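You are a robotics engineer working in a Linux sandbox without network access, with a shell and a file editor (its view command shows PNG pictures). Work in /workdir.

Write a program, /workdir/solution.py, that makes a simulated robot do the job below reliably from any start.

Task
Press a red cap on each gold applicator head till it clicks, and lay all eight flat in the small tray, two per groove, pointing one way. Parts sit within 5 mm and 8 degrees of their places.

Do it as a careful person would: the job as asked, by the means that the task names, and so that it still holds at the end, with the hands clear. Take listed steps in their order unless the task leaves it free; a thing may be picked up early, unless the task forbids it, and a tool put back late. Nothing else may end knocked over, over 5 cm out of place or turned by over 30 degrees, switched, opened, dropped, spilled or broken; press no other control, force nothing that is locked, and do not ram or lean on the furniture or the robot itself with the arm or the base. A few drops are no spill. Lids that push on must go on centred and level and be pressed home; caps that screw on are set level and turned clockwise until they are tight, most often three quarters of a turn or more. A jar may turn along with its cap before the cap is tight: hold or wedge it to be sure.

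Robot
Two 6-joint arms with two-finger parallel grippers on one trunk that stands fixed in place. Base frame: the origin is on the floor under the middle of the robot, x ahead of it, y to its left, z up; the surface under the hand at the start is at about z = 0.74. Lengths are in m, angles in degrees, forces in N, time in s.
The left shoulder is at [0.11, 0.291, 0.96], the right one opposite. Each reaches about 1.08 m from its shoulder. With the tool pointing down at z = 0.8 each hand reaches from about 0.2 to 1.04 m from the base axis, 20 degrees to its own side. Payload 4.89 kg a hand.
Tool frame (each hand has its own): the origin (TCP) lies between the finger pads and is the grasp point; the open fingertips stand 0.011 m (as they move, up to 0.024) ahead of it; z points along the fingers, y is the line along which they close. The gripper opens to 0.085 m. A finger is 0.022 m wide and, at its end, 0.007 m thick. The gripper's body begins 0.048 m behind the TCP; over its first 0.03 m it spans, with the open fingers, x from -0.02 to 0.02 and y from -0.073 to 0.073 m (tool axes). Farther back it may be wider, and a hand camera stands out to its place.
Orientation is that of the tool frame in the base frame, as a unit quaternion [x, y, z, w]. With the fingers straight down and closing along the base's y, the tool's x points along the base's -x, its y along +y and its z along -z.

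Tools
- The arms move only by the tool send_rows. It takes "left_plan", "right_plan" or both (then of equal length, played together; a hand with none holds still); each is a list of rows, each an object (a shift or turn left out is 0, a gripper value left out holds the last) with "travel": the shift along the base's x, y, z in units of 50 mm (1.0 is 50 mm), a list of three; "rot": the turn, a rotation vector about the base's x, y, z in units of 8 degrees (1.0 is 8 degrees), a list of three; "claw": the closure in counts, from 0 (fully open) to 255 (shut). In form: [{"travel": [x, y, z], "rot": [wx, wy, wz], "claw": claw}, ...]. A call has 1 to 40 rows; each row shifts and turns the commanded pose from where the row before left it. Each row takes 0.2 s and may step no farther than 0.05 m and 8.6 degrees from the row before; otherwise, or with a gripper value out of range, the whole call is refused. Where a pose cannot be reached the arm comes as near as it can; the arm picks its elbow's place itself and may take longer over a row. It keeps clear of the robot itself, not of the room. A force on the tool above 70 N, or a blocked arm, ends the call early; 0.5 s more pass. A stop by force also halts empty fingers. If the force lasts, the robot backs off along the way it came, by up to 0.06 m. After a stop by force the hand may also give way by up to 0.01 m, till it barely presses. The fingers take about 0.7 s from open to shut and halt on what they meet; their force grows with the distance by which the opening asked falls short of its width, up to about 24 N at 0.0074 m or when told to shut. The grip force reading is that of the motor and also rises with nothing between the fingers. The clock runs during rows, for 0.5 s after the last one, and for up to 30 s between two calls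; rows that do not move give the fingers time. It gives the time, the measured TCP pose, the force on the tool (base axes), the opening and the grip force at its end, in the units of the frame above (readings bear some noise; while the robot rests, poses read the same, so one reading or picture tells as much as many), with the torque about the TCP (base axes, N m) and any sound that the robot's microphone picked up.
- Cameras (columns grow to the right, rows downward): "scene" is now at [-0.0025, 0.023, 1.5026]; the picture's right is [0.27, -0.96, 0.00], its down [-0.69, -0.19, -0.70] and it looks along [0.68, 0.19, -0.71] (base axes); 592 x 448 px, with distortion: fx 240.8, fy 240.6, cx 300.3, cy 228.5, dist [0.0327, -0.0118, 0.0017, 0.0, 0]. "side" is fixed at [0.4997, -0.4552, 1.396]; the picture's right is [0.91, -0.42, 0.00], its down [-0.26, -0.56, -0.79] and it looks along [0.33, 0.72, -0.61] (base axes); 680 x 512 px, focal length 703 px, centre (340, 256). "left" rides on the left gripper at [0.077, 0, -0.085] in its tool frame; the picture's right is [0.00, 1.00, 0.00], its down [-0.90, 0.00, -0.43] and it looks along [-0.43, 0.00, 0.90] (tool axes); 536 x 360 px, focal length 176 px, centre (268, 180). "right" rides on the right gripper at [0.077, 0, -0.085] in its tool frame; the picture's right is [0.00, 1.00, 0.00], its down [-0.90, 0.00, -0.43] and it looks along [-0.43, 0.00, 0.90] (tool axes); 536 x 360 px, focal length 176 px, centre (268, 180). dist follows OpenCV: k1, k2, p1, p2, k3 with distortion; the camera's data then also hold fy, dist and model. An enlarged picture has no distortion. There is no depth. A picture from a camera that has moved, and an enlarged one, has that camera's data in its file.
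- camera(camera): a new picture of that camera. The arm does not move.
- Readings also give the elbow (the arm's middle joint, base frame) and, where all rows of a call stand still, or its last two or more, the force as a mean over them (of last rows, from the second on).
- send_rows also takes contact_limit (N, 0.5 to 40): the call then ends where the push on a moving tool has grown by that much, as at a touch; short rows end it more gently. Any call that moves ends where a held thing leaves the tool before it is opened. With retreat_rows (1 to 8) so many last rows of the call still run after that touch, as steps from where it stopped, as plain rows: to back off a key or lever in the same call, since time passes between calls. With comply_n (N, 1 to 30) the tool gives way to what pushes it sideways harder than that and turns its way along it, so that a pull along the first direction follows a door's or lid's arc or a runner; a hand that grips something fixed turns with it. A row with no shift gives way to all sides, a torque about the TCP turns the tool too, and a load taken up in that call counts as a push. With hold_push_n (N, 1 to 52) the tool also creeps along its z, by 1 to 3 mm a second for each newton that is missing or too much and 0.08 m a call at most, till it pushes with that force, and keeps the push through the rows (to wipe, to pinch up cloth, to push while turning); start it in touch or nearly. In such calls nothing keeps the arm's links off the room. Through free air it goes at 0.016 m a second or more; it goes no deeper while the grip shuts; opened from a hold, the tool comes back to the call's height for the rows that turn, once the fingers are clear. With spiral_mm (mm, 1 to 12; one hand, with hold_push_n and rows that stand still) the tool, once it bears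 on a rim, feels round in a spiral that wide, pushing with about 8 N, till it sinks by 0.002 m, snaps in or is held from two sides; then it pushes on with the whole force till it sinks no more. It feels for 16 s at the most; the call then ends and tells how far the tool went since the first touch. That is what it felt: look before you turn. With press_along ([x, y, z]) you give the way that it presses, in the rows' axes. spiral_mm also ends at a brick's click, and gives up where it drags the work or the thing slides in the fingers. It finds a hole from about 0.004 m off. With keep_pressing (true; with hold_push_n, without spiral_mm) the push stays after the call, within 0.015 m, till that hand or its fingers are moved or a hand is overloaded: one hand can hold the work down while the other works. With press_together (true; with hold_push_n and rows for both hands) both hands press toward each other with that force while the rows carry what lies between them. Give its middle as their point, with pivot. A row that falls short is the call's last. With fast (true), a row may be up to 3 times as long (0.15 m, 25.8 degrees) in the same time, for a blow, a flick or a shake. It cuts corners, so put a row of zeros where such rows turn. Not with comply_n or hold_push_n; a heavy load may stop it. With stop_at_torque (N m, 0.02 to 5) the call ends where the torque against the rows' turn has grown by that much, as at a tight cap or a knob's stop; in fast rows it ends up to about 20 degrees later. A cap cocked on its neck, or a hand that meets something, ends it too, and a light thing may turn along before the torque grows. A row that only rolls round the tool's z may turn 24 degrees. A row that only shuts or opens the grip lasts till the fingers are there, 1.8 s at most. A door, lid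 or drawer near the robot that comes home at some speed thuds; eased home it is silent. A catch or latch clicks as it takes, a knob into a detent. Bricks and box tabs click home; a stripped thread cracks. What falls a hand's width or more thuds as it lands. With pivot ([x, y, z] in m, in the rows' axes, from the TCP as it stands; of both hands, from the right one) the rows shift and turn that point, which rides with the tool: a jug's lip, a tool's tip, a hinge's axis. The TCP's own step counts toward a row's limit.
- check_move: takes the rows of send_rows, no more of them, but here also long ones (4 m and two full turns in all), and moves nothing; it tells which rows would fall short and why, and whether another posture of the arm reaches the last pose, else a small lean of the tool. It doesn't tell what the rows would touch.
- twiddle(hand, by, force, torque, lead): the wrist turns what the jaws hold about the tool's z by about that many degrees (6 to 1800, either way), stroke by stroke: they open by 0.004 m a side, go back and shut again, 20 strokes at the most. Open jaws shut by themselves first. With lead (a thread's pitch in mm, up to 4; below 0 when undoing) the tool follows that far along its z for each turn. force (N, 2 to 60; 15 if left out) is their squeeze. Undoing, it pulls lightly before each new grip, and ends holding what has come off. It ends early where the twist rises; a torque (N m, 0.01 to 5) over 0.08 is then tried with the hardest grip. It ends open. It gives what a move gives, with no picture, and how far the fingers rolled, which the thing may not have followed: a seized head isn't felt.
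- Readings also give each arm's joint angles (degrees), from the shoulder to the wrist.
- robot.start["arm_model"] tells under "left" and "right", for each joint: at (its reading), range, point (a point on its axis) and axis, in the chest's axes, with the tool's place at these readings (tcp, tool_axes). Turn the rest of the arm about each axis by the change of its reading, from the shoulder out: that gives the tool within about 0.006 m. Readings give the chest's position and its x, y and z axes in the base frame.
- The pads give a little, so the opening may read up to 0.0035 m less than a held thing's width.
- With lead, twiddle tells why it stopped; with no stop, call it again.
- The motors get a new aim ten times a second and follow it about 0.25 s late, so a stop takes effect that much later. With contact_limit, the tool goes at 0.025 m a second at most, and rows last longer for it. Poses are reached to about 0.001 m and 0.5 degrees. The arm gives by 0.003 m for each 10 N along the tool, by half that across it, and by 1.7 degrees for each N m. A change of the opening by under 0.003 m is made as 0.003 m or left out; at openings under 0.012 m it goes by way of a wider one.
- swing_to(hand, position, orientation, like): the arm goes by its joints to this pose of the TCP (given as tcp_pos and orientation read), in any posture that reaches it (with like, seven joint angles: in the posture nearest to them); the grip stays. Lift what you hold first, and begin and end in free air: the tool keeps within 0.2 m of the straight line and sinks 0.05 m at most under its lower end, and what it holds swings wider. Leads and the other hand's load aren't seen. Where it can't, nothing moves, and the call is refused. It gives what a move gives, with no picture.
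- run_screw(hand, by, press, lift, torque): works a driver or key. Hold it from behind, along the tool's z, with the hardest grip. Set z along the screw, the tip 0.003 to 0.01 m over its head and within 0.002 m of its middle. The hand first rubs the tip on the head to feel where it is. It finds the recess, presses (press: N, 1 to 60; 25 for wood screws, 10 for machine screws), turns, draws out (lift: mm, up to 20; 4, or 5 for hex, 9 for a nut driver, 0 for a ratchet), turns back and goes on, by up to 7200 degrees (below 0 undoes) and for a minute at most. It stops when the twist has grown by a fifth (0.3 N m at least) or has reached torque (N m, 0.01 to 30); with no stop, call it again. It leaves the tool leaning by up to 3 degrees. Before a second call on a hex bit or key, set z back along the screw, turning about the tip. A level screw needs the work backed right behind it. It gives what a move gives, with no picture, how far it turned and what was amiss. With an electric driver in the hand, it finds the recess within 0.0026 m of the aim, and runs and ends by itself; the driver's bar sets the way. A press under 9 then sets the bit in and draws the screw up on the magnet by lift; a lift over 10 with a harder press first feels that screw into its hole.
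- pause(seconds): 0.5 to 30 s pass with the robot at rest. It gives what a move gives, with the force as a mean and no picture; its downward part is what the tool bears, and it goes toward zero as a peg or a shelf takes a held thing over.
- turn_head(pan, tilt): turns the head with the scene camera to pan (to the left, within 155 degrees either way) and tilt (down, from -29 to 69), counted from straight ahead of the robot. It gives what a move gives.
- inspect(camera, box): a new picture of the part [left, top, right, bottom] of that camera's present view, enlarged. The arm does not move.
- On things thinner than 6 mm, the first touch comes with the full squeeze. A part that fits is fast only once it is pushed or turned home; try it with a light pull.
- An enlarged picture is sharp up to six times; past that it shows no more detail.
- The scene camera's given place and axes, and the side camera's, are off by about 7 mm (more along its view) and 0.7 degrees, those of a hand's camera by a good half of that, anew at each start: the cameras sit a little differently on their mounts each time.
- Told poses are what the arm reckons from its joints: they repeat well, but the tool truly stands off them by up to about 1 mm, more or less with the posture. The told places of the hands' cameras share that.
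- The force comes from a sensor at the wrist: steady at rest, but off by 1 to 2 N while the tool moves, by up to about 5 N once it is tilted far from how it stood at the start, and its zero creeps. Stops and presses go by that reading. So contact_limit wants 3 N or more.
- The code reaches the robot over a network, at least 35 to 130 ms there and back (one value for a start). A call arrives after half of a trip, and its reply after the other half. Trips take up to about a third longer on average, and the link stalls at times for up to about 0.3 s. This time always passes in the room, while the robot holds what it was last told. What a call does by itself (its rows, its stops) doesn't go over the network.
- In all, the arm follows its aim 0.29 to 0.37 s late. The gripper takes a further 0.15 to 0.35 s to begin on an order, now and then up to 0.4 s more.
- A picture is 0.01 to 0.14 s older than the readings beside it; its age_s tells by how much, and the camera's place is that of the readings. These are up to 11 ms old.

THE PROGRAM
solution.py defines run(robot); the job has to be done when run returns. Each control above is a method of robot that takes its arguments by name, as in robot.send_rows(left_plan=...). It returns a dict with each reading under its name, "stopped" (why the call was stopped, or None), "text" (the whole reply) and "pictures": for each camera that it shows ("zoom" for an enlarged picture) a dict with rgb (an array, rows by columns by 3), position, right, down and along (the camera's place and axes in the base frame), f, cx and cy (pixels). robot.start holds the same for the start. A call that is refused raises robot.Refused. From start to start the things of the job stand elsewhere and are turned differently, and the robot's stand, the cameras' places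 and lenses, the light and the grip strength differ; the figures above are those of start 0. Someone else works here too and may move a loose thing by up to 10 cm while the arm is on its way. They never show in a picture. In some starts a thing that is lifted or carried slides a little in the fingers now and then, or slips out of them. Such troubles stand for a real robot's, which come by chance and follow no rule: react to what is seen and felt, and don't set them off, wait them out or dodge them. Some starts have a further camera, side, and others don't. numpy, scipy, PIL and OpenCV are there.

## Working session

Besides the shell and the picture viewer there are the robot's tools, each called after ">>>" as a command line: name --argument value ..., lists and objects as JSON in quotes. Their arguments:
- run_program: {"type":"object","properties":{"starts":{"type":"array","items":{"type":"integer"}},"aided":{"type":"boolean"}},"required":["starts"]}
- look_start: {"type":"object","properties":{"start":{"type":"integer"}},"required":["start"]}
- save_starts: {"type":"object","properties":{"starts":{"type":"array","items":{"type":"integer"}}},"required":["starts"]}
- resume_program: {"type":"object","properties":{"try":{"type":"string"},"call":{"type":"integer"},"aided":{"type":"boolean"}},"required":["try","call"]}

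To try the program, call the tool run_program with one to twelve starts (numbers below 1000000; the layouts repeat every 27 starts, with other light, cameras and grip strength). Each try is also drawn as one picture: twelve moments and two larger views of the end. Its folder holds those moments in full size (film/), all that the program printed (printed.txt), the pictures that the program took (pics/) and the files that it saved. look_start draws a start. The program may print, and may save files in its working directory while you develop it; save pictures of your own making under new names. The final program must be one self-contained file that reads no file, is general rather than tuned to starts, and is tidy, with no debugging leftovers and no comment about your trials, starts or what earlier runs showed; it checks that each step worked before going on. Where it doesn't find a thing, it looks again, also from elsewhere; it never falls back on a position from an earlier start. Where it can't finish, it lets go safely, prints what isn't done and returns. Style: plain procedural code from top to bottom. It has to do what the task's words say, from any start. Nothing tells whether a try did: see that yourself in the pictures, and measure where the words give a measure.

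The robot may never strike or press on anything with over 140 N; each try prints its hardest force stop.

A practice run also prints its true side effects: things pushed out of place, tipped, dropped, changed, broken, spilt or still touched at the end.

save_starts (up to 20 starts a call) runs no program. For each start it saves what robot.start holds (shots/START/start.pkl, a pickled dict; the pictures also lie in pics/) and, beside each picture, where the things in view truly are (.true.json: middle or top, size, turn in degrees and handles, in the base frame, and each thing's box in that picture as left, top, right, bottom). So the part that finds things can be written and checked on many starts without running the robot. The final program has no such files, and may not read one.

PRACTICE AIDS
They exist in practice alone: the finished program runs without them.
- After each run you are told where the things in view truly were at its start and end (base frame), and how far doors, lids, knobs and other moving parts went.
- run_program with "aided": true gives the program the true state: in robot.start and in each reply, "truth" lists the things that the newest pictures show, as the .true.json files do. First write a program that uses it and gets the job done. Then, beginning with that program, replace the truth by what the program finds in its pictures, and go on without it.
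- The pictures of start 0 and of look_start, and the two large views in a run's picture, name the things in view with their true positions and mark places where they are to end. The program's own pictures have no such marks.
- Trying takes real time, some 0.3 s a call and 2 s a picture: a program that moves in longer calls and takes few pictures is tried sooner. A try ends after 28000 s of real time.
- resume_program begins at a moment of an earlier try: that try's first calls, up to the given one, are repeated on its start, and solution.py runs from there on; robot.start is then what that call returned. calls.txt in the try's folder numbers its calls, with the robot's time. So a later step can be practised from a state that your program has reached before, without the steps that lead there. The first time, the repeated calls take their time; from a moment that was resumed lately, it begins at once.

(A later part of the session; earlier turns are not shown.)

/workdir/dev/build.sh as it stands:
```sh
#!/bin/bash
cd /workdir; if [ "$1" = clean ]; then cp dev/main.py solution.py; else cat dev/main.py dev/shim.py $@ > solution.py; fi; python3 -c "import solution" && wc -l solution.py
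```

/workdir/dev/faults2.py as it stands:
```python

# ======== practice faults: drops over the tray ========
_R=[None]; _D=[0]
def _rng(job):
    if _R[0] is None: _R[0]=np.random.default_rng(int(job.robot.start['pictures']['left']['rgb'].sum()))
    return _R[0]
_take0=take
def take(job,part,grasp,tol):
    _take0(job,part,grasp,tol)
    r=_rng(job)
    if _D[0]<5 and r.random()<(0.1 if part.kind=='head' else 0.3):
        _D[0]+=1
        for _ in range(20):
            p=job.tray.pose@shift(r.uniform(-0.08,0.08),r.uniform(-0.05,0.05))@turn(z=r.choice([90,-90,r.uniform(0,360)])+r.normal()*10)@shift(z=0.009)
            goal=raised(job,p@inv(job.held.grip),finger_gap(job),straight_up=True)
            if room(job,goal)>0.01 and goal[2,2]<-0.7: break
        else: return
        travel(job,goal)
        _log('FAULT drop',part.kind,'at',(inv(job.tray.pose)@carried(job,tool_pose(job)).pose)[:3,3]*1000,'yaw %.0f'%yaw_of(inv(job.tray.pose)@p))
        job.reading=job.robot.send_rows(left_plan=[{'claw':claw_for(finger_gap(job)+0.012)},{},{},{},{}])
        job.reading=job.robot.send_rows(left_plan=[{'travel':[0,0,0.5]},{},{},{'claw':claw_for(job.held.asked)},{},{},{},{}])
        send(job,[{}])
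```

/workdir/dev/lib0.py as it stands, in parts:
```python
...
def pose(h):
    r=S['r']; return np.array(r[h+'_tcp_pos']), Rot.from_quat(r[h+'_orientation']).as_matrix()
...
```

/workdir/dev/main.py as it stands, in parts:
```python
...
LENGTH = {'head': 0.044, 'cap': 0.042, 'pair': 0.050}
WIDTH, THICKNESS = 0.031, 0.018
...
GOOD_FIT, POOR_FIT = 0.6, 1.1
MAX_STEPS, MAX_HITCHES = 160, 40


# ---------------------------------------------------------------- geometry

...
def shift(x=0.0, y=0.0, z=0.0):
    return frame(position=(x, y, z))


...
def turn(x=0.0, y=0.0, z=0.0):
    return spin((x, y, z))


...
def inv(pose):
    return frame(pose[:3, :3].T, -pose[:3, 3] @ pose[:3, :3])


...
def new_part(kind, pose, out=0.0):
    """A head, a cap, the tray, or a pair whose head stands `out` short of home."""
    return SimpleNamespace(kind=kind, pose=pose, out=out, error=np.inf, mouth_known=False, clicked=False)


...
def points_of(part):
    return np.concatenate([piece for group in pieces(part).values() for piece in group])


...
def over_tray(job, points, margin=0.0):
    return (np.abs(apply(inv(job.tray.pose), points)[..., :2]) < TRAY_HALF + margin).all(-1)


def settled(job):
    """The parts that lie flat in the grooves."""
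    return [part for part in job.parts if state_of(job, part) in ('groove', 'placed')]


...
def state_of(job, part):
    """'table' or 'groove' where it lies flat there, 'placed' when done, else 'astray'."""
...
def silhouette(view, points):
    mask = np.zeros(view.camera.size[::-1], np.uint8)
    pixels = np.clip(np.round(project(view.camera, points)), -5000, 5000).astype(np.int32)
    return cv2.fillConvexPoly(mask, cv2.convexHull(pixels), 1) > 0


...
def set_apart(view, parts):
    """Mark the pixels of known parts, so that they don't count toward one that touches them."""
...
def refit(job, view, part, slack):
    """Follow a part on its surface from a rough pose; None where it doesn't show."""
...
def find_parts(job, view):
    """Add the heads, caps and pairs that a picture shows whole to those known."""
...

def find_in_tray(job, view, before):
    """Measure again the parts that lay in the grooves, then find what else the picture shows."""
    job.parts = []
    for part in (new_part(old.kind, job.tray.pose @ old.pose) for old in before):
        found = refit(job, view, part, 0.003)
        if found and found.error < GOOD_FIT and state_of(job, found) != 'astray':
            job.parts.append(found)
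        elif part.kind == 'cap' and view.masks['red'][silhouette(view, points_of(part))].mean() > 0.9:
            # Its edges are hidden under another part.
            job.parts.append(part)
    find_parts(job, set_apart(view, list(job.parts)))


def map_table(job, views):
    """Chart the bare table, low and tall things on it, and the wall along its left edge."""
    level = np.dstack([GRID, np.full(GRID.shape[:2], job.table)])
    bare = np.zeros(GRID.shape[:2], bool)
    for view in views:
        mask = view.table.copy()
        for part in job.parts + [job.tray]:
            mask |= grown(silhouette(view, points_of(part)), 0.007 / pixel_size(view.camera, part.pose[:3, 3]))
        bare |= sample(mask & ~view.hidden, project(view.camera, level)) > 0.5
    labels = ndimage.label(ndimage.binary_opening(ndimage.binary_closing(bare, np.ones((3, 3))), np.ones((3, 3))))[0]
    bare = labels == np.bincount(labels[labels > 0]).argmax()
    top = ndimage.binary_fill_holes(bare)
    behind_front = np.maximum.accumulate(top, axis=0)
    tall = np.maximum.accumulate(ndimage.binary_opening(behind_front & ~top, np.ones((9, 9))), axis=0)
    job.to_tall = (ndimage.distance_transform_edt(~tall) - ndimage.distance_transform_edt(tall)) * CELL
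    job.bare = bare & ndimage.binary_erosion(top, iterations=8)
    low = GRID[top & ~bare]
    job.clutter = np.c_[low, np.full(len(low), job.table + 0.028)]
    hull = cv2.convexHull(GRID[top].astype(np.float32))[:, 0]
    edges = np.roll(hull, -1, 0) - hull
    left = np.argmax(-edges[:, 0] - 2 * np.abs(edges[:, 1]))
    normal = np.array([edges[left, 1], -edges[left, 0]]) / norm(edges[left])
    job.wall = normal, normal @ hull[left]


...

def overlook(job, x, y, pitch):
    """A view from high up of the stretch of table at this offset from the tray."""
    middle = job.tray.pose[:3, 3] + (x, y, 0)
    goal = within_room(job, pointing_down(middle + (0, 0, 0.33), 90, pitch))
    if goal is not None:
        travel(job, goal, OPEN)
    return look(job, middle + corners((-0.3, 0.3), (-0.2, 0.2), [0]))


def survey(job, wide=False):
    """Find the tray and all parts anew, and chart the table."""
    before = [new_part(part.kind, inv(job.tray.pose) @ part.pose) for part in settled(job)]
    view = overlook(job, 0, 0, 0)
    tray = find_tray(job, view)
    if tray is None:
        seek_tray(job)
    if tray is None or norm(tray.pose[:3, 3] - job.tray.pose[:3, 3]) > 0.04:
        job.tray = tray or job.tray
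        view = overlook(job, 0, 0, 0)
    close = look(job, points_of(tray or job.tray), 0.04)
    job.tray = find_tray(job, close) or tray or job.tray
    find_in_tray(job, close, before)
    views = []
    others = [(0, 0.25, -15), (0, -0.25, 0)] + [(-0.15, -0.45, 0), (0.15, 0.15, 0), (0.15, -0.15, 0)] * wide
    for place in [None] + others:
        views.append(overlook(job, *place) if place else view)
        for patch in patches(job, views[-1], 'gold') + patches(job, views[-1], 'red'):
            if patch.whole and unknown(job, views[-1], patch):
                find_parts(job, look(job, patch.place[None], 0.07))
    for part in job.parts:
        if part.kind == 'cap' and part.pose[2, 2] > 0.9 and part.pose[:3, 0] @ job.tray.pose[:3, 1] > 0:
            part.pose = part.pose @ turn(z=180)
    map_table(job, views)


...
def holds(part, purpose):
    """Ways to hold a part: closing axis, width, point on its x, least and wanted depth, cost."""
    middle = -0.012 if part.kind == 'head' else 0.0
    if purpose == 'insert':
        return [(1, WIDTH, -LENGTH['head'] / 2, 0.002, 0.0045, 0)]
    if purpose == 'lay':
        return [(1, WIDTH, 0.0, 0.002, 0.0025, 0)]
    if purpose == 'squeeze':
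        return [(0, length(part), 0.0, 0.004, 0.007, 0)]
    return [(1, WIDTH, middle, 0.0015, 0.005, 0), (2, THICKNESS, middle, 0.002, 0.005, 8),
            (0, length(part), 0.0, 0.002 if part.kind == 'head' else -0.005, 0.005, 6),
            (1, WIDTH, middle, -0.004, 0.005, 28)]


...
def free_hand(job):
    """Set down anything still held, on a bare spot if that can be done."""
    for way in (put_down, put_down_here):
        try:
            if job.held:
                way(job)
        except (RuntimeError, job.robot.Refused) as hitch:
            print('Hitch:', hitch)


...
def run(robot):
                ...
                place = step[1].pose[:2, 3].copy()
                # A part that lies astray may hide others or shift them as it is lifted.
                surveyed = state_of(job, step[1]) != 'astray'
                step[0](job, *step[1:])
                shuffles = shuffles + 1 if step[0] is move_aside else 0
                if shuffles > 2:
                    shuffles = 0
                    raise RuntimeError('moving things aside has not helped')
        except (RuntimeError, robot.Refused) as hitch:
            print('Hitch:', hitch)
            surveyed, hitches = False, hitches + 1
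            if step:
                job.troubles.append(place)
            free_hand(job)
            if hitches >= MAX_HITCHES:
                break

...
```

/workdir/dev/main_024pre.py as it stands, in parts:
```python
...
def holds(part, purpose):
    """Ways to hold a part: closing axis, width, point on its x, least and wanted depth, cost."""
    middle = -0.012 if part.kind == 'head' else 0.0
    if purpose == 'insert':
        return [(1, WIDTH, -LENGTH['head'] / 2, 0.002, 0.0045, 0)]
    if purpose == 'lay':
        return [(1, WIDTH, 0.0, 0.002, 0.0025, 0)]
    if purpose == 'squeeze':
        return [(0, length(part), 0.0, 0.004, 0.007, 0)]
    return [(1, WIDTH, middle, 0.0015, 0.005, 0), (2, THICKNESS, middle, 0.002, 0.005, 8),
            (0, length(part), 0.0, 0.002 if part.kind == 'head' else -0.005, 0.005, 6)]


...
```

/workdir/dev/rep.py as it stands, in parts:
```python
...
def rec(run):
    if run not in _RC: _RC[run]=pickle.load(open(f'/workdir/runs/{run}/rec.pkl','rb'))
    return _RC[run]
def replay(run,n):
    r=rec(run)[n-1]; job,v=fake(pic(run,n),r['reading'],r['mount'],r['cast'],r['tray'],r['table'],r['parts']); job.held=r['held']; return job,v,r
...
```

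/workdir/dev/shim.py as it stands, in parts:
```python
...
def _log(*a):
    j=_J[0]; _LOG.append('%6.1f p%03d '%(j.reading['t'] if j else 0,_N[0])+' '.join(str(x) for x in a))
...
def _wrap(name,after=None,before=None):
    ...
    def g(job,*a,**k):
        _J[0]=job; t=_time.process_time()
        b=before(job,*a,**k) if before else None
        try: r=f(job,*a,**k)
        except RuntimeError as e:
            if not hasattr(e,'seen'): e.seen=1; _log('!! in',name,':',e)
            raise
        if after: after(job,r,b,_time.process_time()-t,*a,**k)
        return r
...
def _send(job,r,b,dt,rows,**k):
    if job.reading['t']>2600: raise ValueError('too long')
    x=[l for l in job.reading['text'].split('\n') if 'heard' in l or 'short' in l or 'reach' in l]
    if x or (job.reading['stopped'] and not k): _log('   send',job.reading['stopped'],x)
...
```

View /workdir/a.png

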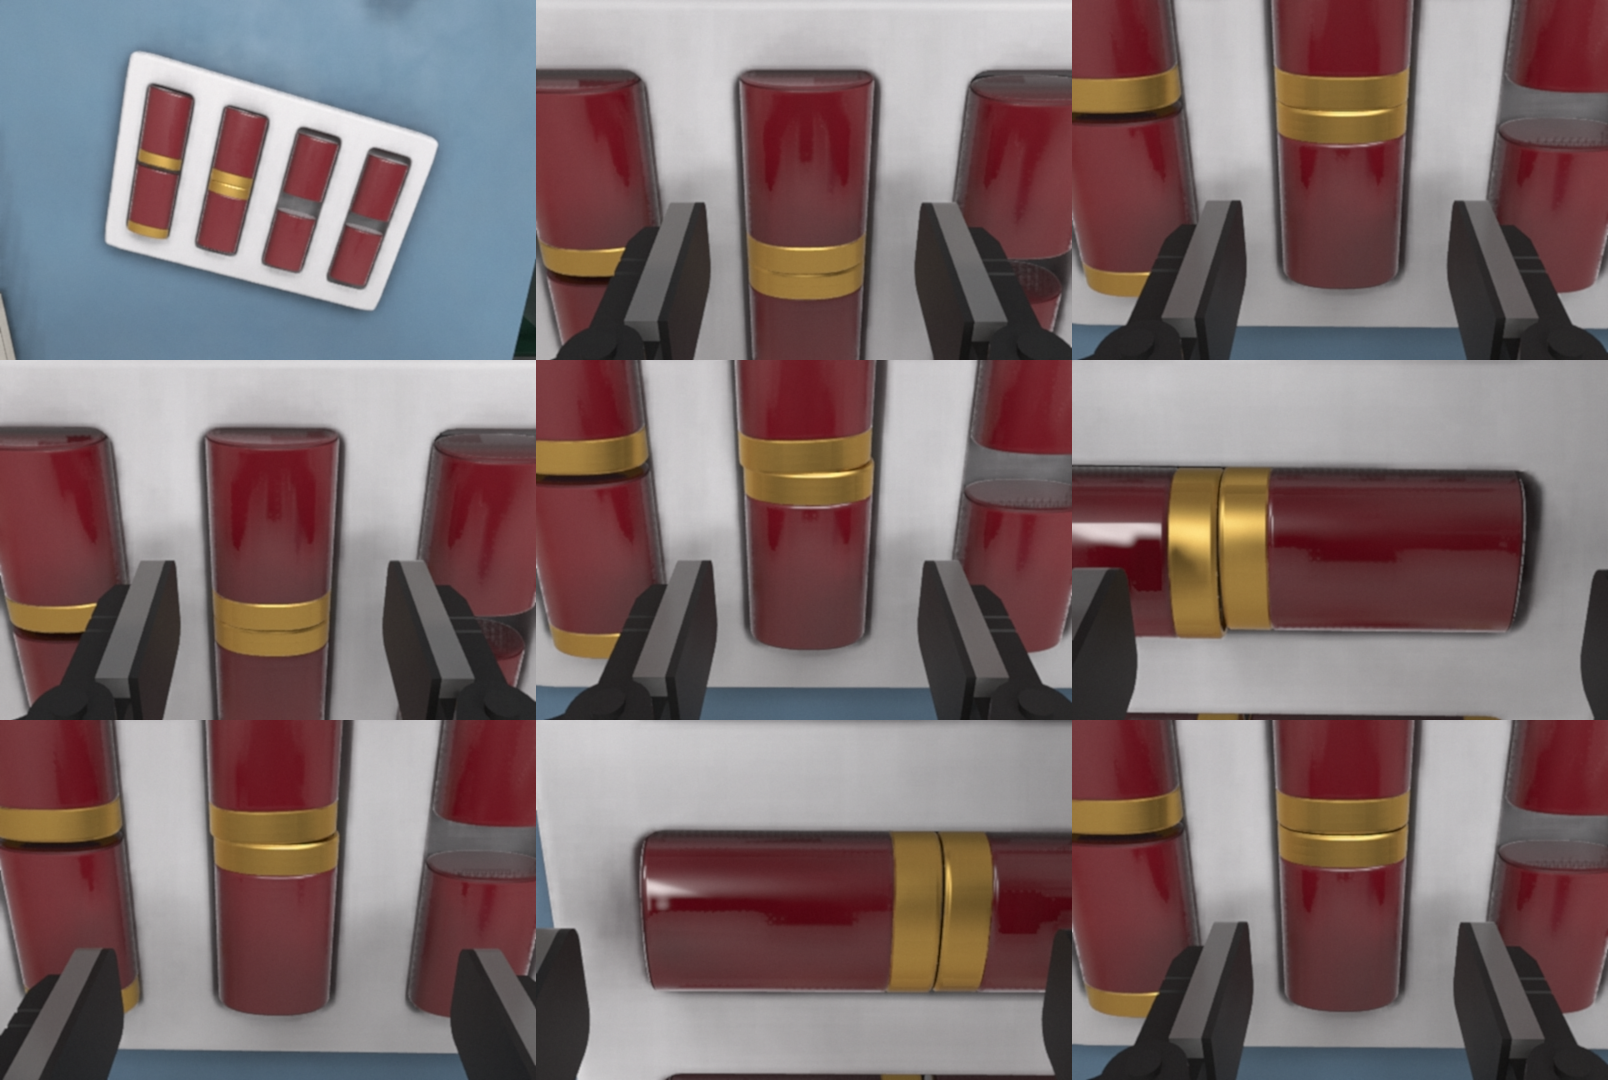

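```bash
cd /workdir/dev
python3 - <<'E'
s=open('main.py').read()
def rep(a,b):
    global s
    assert s.count(a)==1,(a,s.count(a))
    s=s.replace(a,b)
rep("""0.002 if part.kind == 'head' else -0.005, 0.005, 6),
            (1, WIDTH, middle, -0.004, 0.005, 28)]
""","""0.002 if part.kind == 'head' else -0.005, 0.005, 6)]
""")
rep("""        found = refit(job, view, part, 0.003)
        if found and found.error < GOOD_FIT and state_of(job, found) != 'astray':
            job.parts.append(found)
        elif""","""        # What was taken for a cap may be a pair whose collar was hidden.
        guesses = [new_part('pair', part.pose @ turn(z=angle) @ shift(-0.004)) for angle in (0, 180)]
        fits = (refit(job, view, guess, 0.003) for guess in guesses * (part.kind == 'cap') + [part])
        found = next((found for found in fits if found and found.error < GOOD_FIT and found.out < 0.003
                      and state_of(job, found) != 'astray'), None)
        if found:
            job.parts.append(found)
        elif""")
rep("""    before = [new_part(part.kind, inv(job.tray.pose) @ part.pose) for part in settled(job)]
""","""    before = [] if wide else [new_part(part.kind, inv(job.tray.pose) @ part.pose) for part in settled(job)]
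""")
open('main.py','w').write(s)
E
cat t25.py; cat t26.py
```

```text
from rep import *
import os,re
from multiprocessing import Pool
LENGTH['rider']=0.05
def cases(run):
    L=open(f'/workdir/runs/{run}/log.txt').read().split('\n')
    return [(run,int(re.search(r' p(\d+) ',l).group(1)),l.split('FAULT drop ')[1].split()[0]) for l in L if 'FAULT drop' in l and ('yaw' in l or 'over tray' in l)]
def one(c):
    run,n0,kind=c; R=rec(run)
    n=next((i for i in range(n0+1,len(R)) if R[i-1]['who']=='survey'),None)
    if n is None or n>n0+4: return None
    old=SimpleNamespace(tray=R[n0]['tray'],parts=[p for p in R[n0]['parts'] if p.kind!='rider'],table=R[n0]['table'])
    before=[new_part(p.kind,inv(old.tray.pose)@p.pose) for p in settled(old)]
    job,v,r=replay(run,n); job.tray=R[n]['tray']; job.held=None
    find_in_tray(job,v,before)
    T=[t for t in r['truth'] if 'centre' in t and ('cap' in t['name'] or 'head' in t['name']) and over_tray(job,np.array(t['centre']),0.02)]
    im=v.rgb.copy(); txt=[]
    for p in job.parts:
        if not over_tray(job,p.pose[:3,3],0.02): continue
        st=state_of(job,p)
        if st=='astray' or p.error>0.5:
            im=draw(v,[],p,im)
            cc=apply(p.pose,[length(p)/2-0.021,0,0]) if p.kind=='pair' else p.pose[:3,3]
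            TT=[t for t in T if ('head' if p.kind=='head' else 'cap') in t['name']]
            t=min(TT,key=lambda t:norm(cc-t['centre']),default=None)
            txt.append('%s %s e%.2f up%.1f d%s dy%.0f tl%d'%(p.kind,st,p.error,p.pose[2,2],((t['centre']-cc)*1000).round().astype(int).tolist(),wrap(t['yaw']+90-yaw_of(p.pose),180),t['tilt']) if t else p.kind+' ?')
    nt=sum(over_tray(job,p.pose[:3,3],0.02) for p in job.parts)
    cv2.putText(im,'%s:%d'%(run[4:],n),(5,20),0,0.7,(0,255,0),2)
    return '%s:%d %s before %d now %d %s'%(run[9:],n,kind,len(before),nt,txt),im[40:340,70:480] if False else im
if __name__=='__main__':
    runs=[d for d in sorted(os.listdir('/workdir/runs')) if d.startswith(tuple(sys.argv[1].split(',')))]
    C=sum([cases(r) for r in runs],[])
    with Pool(2) as P: res=[x for x in P.map(one,C) if x]
    for x in res: print(x[0])
    pickle.dump(res,open('/tmp/t25.pkl','wb'))
from rep import *
res=pickle.load(open('/tmp/t25.pkl','rb'))
ims=[x[1] for x in res if x[0].split()[0] in sys.argv[1:]]
mont(ims,4)
a=cv2.imread('/workdir/a.png'); cv2.imwrite('/workdir/a.png',cv2.resize(a,None,fx=0.75,fy=0.75,interpolation=cv2.INTER_AREA))
```

```bash
cd /workdir/dev; cat > t27.py <<'E'
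from rep import *
import os
from multiprocessing import Pool
def one(c):
    run,n=c; R=rec(run)
    r0=R[n-2]
    old=SimpleNamespace(tray=r0['tray'],parts=r0['parts'],table=r0['table'])
    before=[new_part(p.kind,inv(old.tray.pose)@p.pose) for p in settled(old)]
    job,v,r=replay(run,n); job.tray=R[n]['tray']; job.held=None
    find_in_tray(job,v,before)
    T=[t for t in r['truth'] if 'centre' in t and over_tray(job,np.array(t['centre']),0.01)]
    th=sum('head' in t['name'] for t in T)
    P=[p for p in job.parts if over_tray(job,p.pose[:3,3],0.01)]
    k={c:sum(p.kind==c for p in P) for c in LENGTH}
    return '%s:%d before %d'%(run[9:],n,len(before)),k,th,[(p.kind,state_of(job,p),round(float(p.error),2)) for p in P if state_of(job,p)=='astray' or p.error>0.5]
if __name__=='__main__':
    runs=[d for d in sorted(os.listdir('/workdir/runs')) if d.startswith(tuple(sys.argv[1].split(',')))]
    C=[]
    for run in runs:
        R=rec(run)
        C+=[(run,i) for i in range(3,len(R)) if R[i-1]['who']=='survey' and R[i-2]['who']=='overlook' and R[i-3]['who']!='xx' and not len(R[i-1]['parts'])==-1 and R[i]['parts'] is not None and (R[i-2]['parts'] and len(R[i-1]['parts'])==len(R[i-2]['parts']) )]
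    with Pool(2) as P:
        for x in P.imap(one,C): print(*x,'' if x[1]['head']+x[1]['pair']==x[2] else '<<<<<')
E
timeout 550 python3 t27.py 024_start517,024_start521
```

```text
517:19 before 8 {'head': 0, 'cap': 0, 'pair': 0} 0 [] 
517:28 before 6 {'head': 0, 'cap': 7, 'pair': 0} 0 [('cap', 'astray', 0.17)] 
517:36 before 6 {'head': 0, 'cap': 0, 'pair': 0} 0 [] 
517:41 before 6 {'head': 0, 'cap': 6, 'pair': 0} 0 [] 
517:50 before 6 {'head': 0, 'cap': 0, 'pair': 0} 0 [] 
517:55 before 6 {'head': 0, 'cap': 6, 'pair': 1} 1 [('pair', 'astray', 0.14)] 
517:63 before 6 {'head': 0, 'cap': 0, 'pair': 0} 1 [] <<<<<
517:68 before 6 {'head': 0, 'cap': 6, 'pair': 0} 0 [] 
517:77 before 6 {'head': 0, 'cap': 0, 'pair': 0} 0 [] 
517:121 before 6 {'head': 1, 'cap': 3, 'pair': 3} 5 [('head', 'astray', 0.3), ('cap', 'groove', 0.73)] <<<<<
517:126 before 6 {'head': 0, 'cap': 0, 'pair': 0} 5 [] <<<<<
517:131 before 6 {'head': 0, 'cap': 2, 'pair': 5} 5 [('pair', 'astray', 0.42)] 
517:136 before 6 {'head': 0, 'cap': 0, 'pair': 0} 5 [] <<<<<
517:141 before 6 {'head': 0, 'cap': 2, 'pair': 4} 4 [] 
517:147 before 6 {'head': 0, 'cap': 0, 'pair': 0} 4 [] <<<<<
517:152 before 6 {'head': 0, 'cap': 2, 'pair': 4} 4 [] 
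517:158 before 6 {'head': 0, 'cap': 0, 'pair': 0} 4 [] <<<<<
517:163 before 6 {'head': 0, 'cap': 2, 'pair': 4} 4 [] 
517:169 before 6 {'head': 0, 'cap': 0, 'pair': 0} 4 [] <<<<<
517:174 before 6 {'head': 0, 'cap': 2, 'pair': 4} 4 [] 
517:180 before 6 {'head': 0, 'cap': 0, 'pair': 0} 4 [] <<<<<
517:185 before 6 {'head': 0, 'cap': 2, 'pair': 4} 4 [] 
517:191 before 6 {'head': 0, 'cap': 0, 'pair': 0} 4 [] <<<<<
517:196 before 6 {'head': 0, 'cap': 2, 'pair': 4} 4 [] 
517:202 before 6 {'head': 0, 'cap': 0, 'pair': 0} 4 [] <<<<<
517:207 before 6 {'head': 0, 'cap': 2, 'pair': 4} 4 [] 
517:213 before 6 {'head': 0, 'cap': 0, 'pair': 0} 4 [] <<<<<
517:230 before 7 {'head': 0, 'cap': 2, 'pair': 6} 6 [('cap', 'astray', 0.32)] 
517:238 before 7 {'head': 0, 'cap': 1, 'pair': 6} 6 [] 
517:264 before 8 {'head': 0, 'cap': 0, 'pair': 8} 8 [] 
517:268 before 8 {'head': 0, 'cap': 0, 'pair': 8} 8 [] 
517:275 before 8 {'head': 0, 'cap': 0, 'pair': 8} 8 [] 
521:20 before 8 {'head': 0, 'cap': 0, 'pair': 0} 0 [] 
521:25 before 7 {'head': 1, 'cap': 7, 'pair': 0} 1 [('head', 'astray', 0.11)] 
521:35 before 7 {'head': 0, 'cap': 0, 'pair': 0} 1 [] <<<<<
521:39 before 7 {'head': 1, 'cap': 7, 'pair': 0} 1 [('head', 'astray', 0.13)] 
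521:49 before 7 {'head': 0, 'cap': 0, 'pair': 0} 1 [] <<<<<
521:53 before 7 {'head': 0, 'cap': 7, 'pair': 0} 0 [] 
521:63 before 7 {'head': 0, 'cap': 0, 'pair': 0} 0 [] 
521:92 before 6 {'head': 0, 'cap': 3, 'pair': 4} 3 [('pair', 'astray', 0.22)] <<<<<
521:100 before 6 {'head': 0, 'cap': 0, 'pair': 0} 3 [] <<<<<
521:104 before 6 {'head': 0, 'cap': 4, 'pair': 3} 3 [('pair', 'astray', 0.21)] 
521:112 before 6 {'head': 0, 'cap': 0, 'pair': 0} 3 [] <<<<<
521:116 before 6 {'head': 0, 'cap': 4, 'pair': 2} 2 [] 
521:125 before 6 {'head': 0, 'cap': 0, 'pair': 0} 2 [] <<<<<
521:134 before 7 {'head': 1, 'cap': 5, 'pair': 2} 4 [('head', 'astray', 0.84), ('cap', 'groove', 0.58)] <<<<<
521:141 before 7 {'head': 0, 'cap': 0, 'pair': 0} 4 [] <<<<<
521:145 before 7 {'head': 1, 'cap': 5, 'pair': 2} 4 [('cap', 'groove', 0.57), ('head', 'astray', 0.8)] <<<<<
521:152 before 7 {'head': 0, 'cap': 0, 'pair': 0} 4 [] <<<<<
521:156 before 7 {'head': 1, 'cap': 4, 'pair': 3} 4 [('head', 'astray', 0.12)] 
521:163 before 7 {'head': 0, 'cap': 0, 'pair': 0} 4 [] <<<<<
521:167 before 7 {'head': 1, 'cap': 4, 'pair': 3} 4 [('head', 'astray', 0.11)] 
521:174 before 7 {'head': 0, 'cap': 0, 'pair': 0} 4 [] <<<<<
521:178 before 7 {'head': 0, 'cap': 4, 'pair': 3} 3 [] 
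521:185 before 7 {'head': 0, 'cap': 0, 'pair': 0} 3 [] <<<<<
521:189 before 7 {'head': 0, 'cap': 4, 'pair': 3} 3 [] 
521:196 before 7 {'head': 0, 'cap': 0, 'pair': 0} 3 [] <<<<<
521:200 before 7 {'head': 0, 'cap': 4, 'pair': 3} 3 [] 
521:207 before 7 {'head': 0, 'cap': 0, 'pair': 0} 3 [] <<<<<
521:211 before 7 {'head': 0, 'cap': 4, 'pair': 3} 3 [] 
521:218 before 7 {'head': 0, 'cap': 0, 'pair': 0} 3 [] <<<<<
521:222 before 7 {'head': 0, 'cap': 4, 'pair': 3} 3 [] 
521:229 before 7 {'head': 0, 'cap': 0, 'pair': 0} 3 [] <<<<<
521:233 before 7 {'head': 0, 'cap': 4, 'pair': 3} 3 [] 
521:240 before 7 {'head': 0, 'cap': 0, 'pair': 0} 3 [] <<<<<
521:248 before 7 {'head': 0, 'cap': 4, 'pair': 4} 4 [('pair', 'astray', 0.3)] 
521:253 before 7 {'head': 0, 'cap': 0, 'pair': 0} 4 [] <<<<<
521:257 before 7 {'head': 0, 'cap': 4, 'pair': 4} 4 [('pair', 'astray', 0.3)] 
521:262 before 7 {'head': 0, 'cap': 0, 'pair': 0} 4 [] <<<<<
521:266 before 7 {'head': 0, 'cap': 4, 'pair': 3} 3 [] 
521:273 before 7 {'head': 0, 'cap': 0, 'pair': 0} 3 [] <<<<<
521:319 before 8 {'head': 0, 'cap': 0, 'pair': 8} 8 [] 
521:323 before 8 {'head': 0, 'cap': 0, 'pair': 8} 8 [] 
521:330 before 8 {'head': 0, 'cap': 0, 'pair': 8} 8 [] /workdir/dev/main.py:741: RuntimeWarning: Mean of empty slice.
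  elif part.kind == 'cap' and view.masks['red'][silhouette(view, points_of(part))].mean() > 0.9:
numpy/_core/_methods.py:144: RuntimeWarning: invalid value encountered in scalar divide
  ret = ret.dtype.type(ret / rcount)
/workdir/dev/main.py:741: RuntimeWarning: Mean of empty slice.
  elif part.kind == 'cap' and view.masks['red'][silhouette(view, points_of(part))].mean() > 0.9:
numpy/_core/_methods.py:144: RuntimeWarning: invalid value encountered in scalar divide
  ret = ret.dtype.type(ret / rcount)
```

```bash
cd /workdir/dev
python3 - <<'E'
s=open('main.py').read()
def rep(a,b,n=1):
    global s
    assert s.count(a)==n,(a,s.count(a))
    s=s.replace(a,b)
old=s[s.index("def find_in_tray"):s.index("def map_table")]
new='''def find_in_tray(job, view, before):
    """Measure again the parts that lay in the grooves, then find what else the picture shows."""
    def lies_flat(part):
        return part and part.error < GOOD_FIT and part.out < 0.003 and state_of(job, part) != 'astray'

    job.parts = []
    for old in before:
        part = new_part(old.kind, job.tray.pose @ old.pose)
        guesses = [part]
        if part.kind == 'cap':
            # What was taken for a cap may be a pair whose collar was hidden.
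            guesses = [new_part('pair', part.pose @ turn(z=angle) @ shift(-0.004)) for angle in (0, 180)] + guesses
        found = next(filter(lies_flat, (refit(job, view, guess, 0.003) for guess in guesses)), None)
        shape = silhouette(view, points_of(part))
        covered_by_red = part.kind == 'cap' and view.masks['red'][shape].sum() > 0.9 * shape.sum()
        if found or covered_by_red:
            job.parts.append(found or part)
    find_parts(job, set_apart(view, list(job.parts)))


'''
s=s.replace(old,new)
rep("except (RuntimeError, job.robot.Refused) as hitch:","except (*HITCHES, job.robot.Refused) as hitch:")
rep("except (RuntimeError, robot.Refused) as hitch:","except (*HITCHES, robot.Refused) as hitch:")
rep("MAX_STEPS, MAX_HITCHES = 160, 40\n","MAX_STEPS, MAX_HITCHES = 160, 40\n# A failed check raises the first; a picture with no usable outline may raise the others.\nHITCHES = (RuntimeError, ValueError, cv2.error)\n")
open('main.py','w').write(s)
s=open('shim.py').read()
rep("raise ValueError('too long')","raise KeyError('too long')")
rep("except RuntimeError as e:","except HITCHES as e:")
rep("_log('!! in',name,':',e)","_log('!! in',name,':',e,'' if isinstance(e,RuntimeError) else _tb.format_exc())")
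open('shim.py','w').write(s)
E
timeout 550 python3 t25.py 024_ 2>&1 | cut -c1-200; cd ..; bash dev/build.sh dev/faults2.py
```

```text
513:22 cap before 7 now 8 ['cap astray e0.18 up1.0 d[1, -3, 7] dy1 tl89']
513:34 cap before 7 now 8 ['cap astray e0.18 up1.0 d[1, 1, 1] dy-2 tl90']
513:46 cap before 7 now 8 ['cap astray e0.04 up1.0 d[3, 0, 1] dy-3 tl90']
513:94 cap before 6 now 7 []
513:105 cap before 6 now 7 ['cap astray e0.24 up1.0 d[1, 0, -1] dy-1 tl84']
515:23 cap before 7 now 8 ['cap astray e0.09 up1.0 d[-2, -2, 1] dy-3 tl90']
515:53 cap before 6 now 7 ['cap astray e0.07 up1.0 d[-2, -1, 1] dy-2 tl90']
515:82 pair before 6 now 7 ['pair astray e0.20 up1.0 d[-2, -2, 5] dy1 tl103']
515:111 pair before 6 now 7 ['cap groove e0.54 up1.0 d[0, -2, 0] dy-0 tl90', 'head astray e1.17 up0.0 d[16, -4, -12] dy3 tl90']
515:206 cap before 7 now 8 ['cap astray e0.26 up1.0 d[13, 2, -18] dy-14 tl90']
517:28 cap before 6 now 7 ['cap astray e0.17 up1.0 d[1, -3, 1] dy-0 tl90']
517:55 pair before 6 now 7 ['pair astray e0.14 up1.0 d[1, -2, 1] dy-0 tl90']
517:121 pair before 6 now 7 ['head astray e0.30 up1.0 d[0, 24, -9] dy90 tl90', 'cap groove e0.73 up1.0 d[0, -3, 0] dy-1 tl90']
517:131 head before 6 now 7 ['pair astray e0.42 up1.0 d[-1, -2, 5] dy5 tl100']
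517:230 cap before 7 now 8 ['cap astray e0.32 up1.0 d[22, 18, -11] dy-3 tl90']
518:44 cap before 7 now 8 ['cap astray e0.13 up1.0 d[0, -1, 1] dy3 tl90']
518:73 cap before 6 now 7 ['cap astray e0.21 up1.0 d[3, -1, 6] dy-3 tl105']
518:85 cap before 6 now 7 ['cap astray e0.40 up1.0 d[3, 0, -4] dy-1 tl69']
518:110 pair before 6 now 7 ['pair groove e0.59 up1.0 d[26, 7, 12] dy1 tl90', 'pair astray e0.30 up1.0 d[3, -1, 1] dy2 tl90']
518:135 pair before 6 now 7 ['pair placed e0.54 up1.0 d[2, -1, 0] dy0 tl90', 'pair astray e0.25 up1.0 d[2, -1, 1] dy-0 tl90']
520:27 cap before 6 now 7 ['cap astray e0.14 up1.0 d[-1, -1, 0] dy-1 tl90']
520:39 cap before 6 now 6 []
520:50 pair before 6 now 7 ['pair astray e0.20 up1.0 d[0, -1, 0] dy1 tl90']
520:62 pair before 6 now 7 ['pair astray e0.15 up1.0 d[0, -1, 0] dy-1 tl90']
520:107 pair before 6 now 7 ['pair astray e0.30 up1.0 d[0, 0, 0] dy1 tl90']
521:25 head before 7 now 8 ['head astray e0.11 up1.0 d[1, 0, -1] dy-1 tl99']
521:92 pair before 6 now 7 ['pair astray e0.22 up1.0 d[0, -1, 0] dy1 tl90']
521:104 pair before 6 now 7 ['pair astray e0.21 up1.0 d[0, 0, -1] dy1 tl90']
521:134 head before 7 now 8 ['head astray e0.84 up1.0 d[-5, 0, -8] dy0 tl99', 'cap groove e0.58 up1.0 d[0, -2, -1] dy-1 tl90']
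521:248 pair before 7 now 8 ['pair astray e0.30 up1.0 d[-1, -2, 0] dy-1 tl90']
522:35 head before 7 now 8 ['head astray e0.61 up1.0 d[2, -1, 2] dy-4 tl99']
522:63 pair before 7 now 8 ['pair astray e0.57 up1.0 d[0, -1, 5] dy5 tl105']
522:75 pair before 7 now 8 ['pair astray e0.34 up1.0 d[2, -1, 1] dy-1 tl90']
522:119 pair before 7 now 8 ['pair astray e0.23 up1.0 d[3, -1, 0] dy-0 tl90']
522:139 pair before 7 now 8 []
523:30 cap before 6 now 7 ['cap astray e1.22 up1.0 d[-1, 2, -3] dy6 tl73']
523:60 pair before 6 now 7 ['pair astray e0.38 up1.0 d[-1, -1, 1] dy-3 tl90']
523:128 cap before 6 now 7 ['cap astray e0.17 up1.0 d[-1, 0, 0] dy-1 tl90']
523:148 pair before 6 now 8 ['head astray e0.09 up1.0 d[-4, -2, 3] dy-4 tl90', 'cap astray e0.04 up1.0 d[0, -2, 1] dy-2 tl90']
523:195 pair before 6 now 7 ['pair astray e0.17 up1.0 d[0, -1, 0] dy-0 tl90']
1444 solution.py
```

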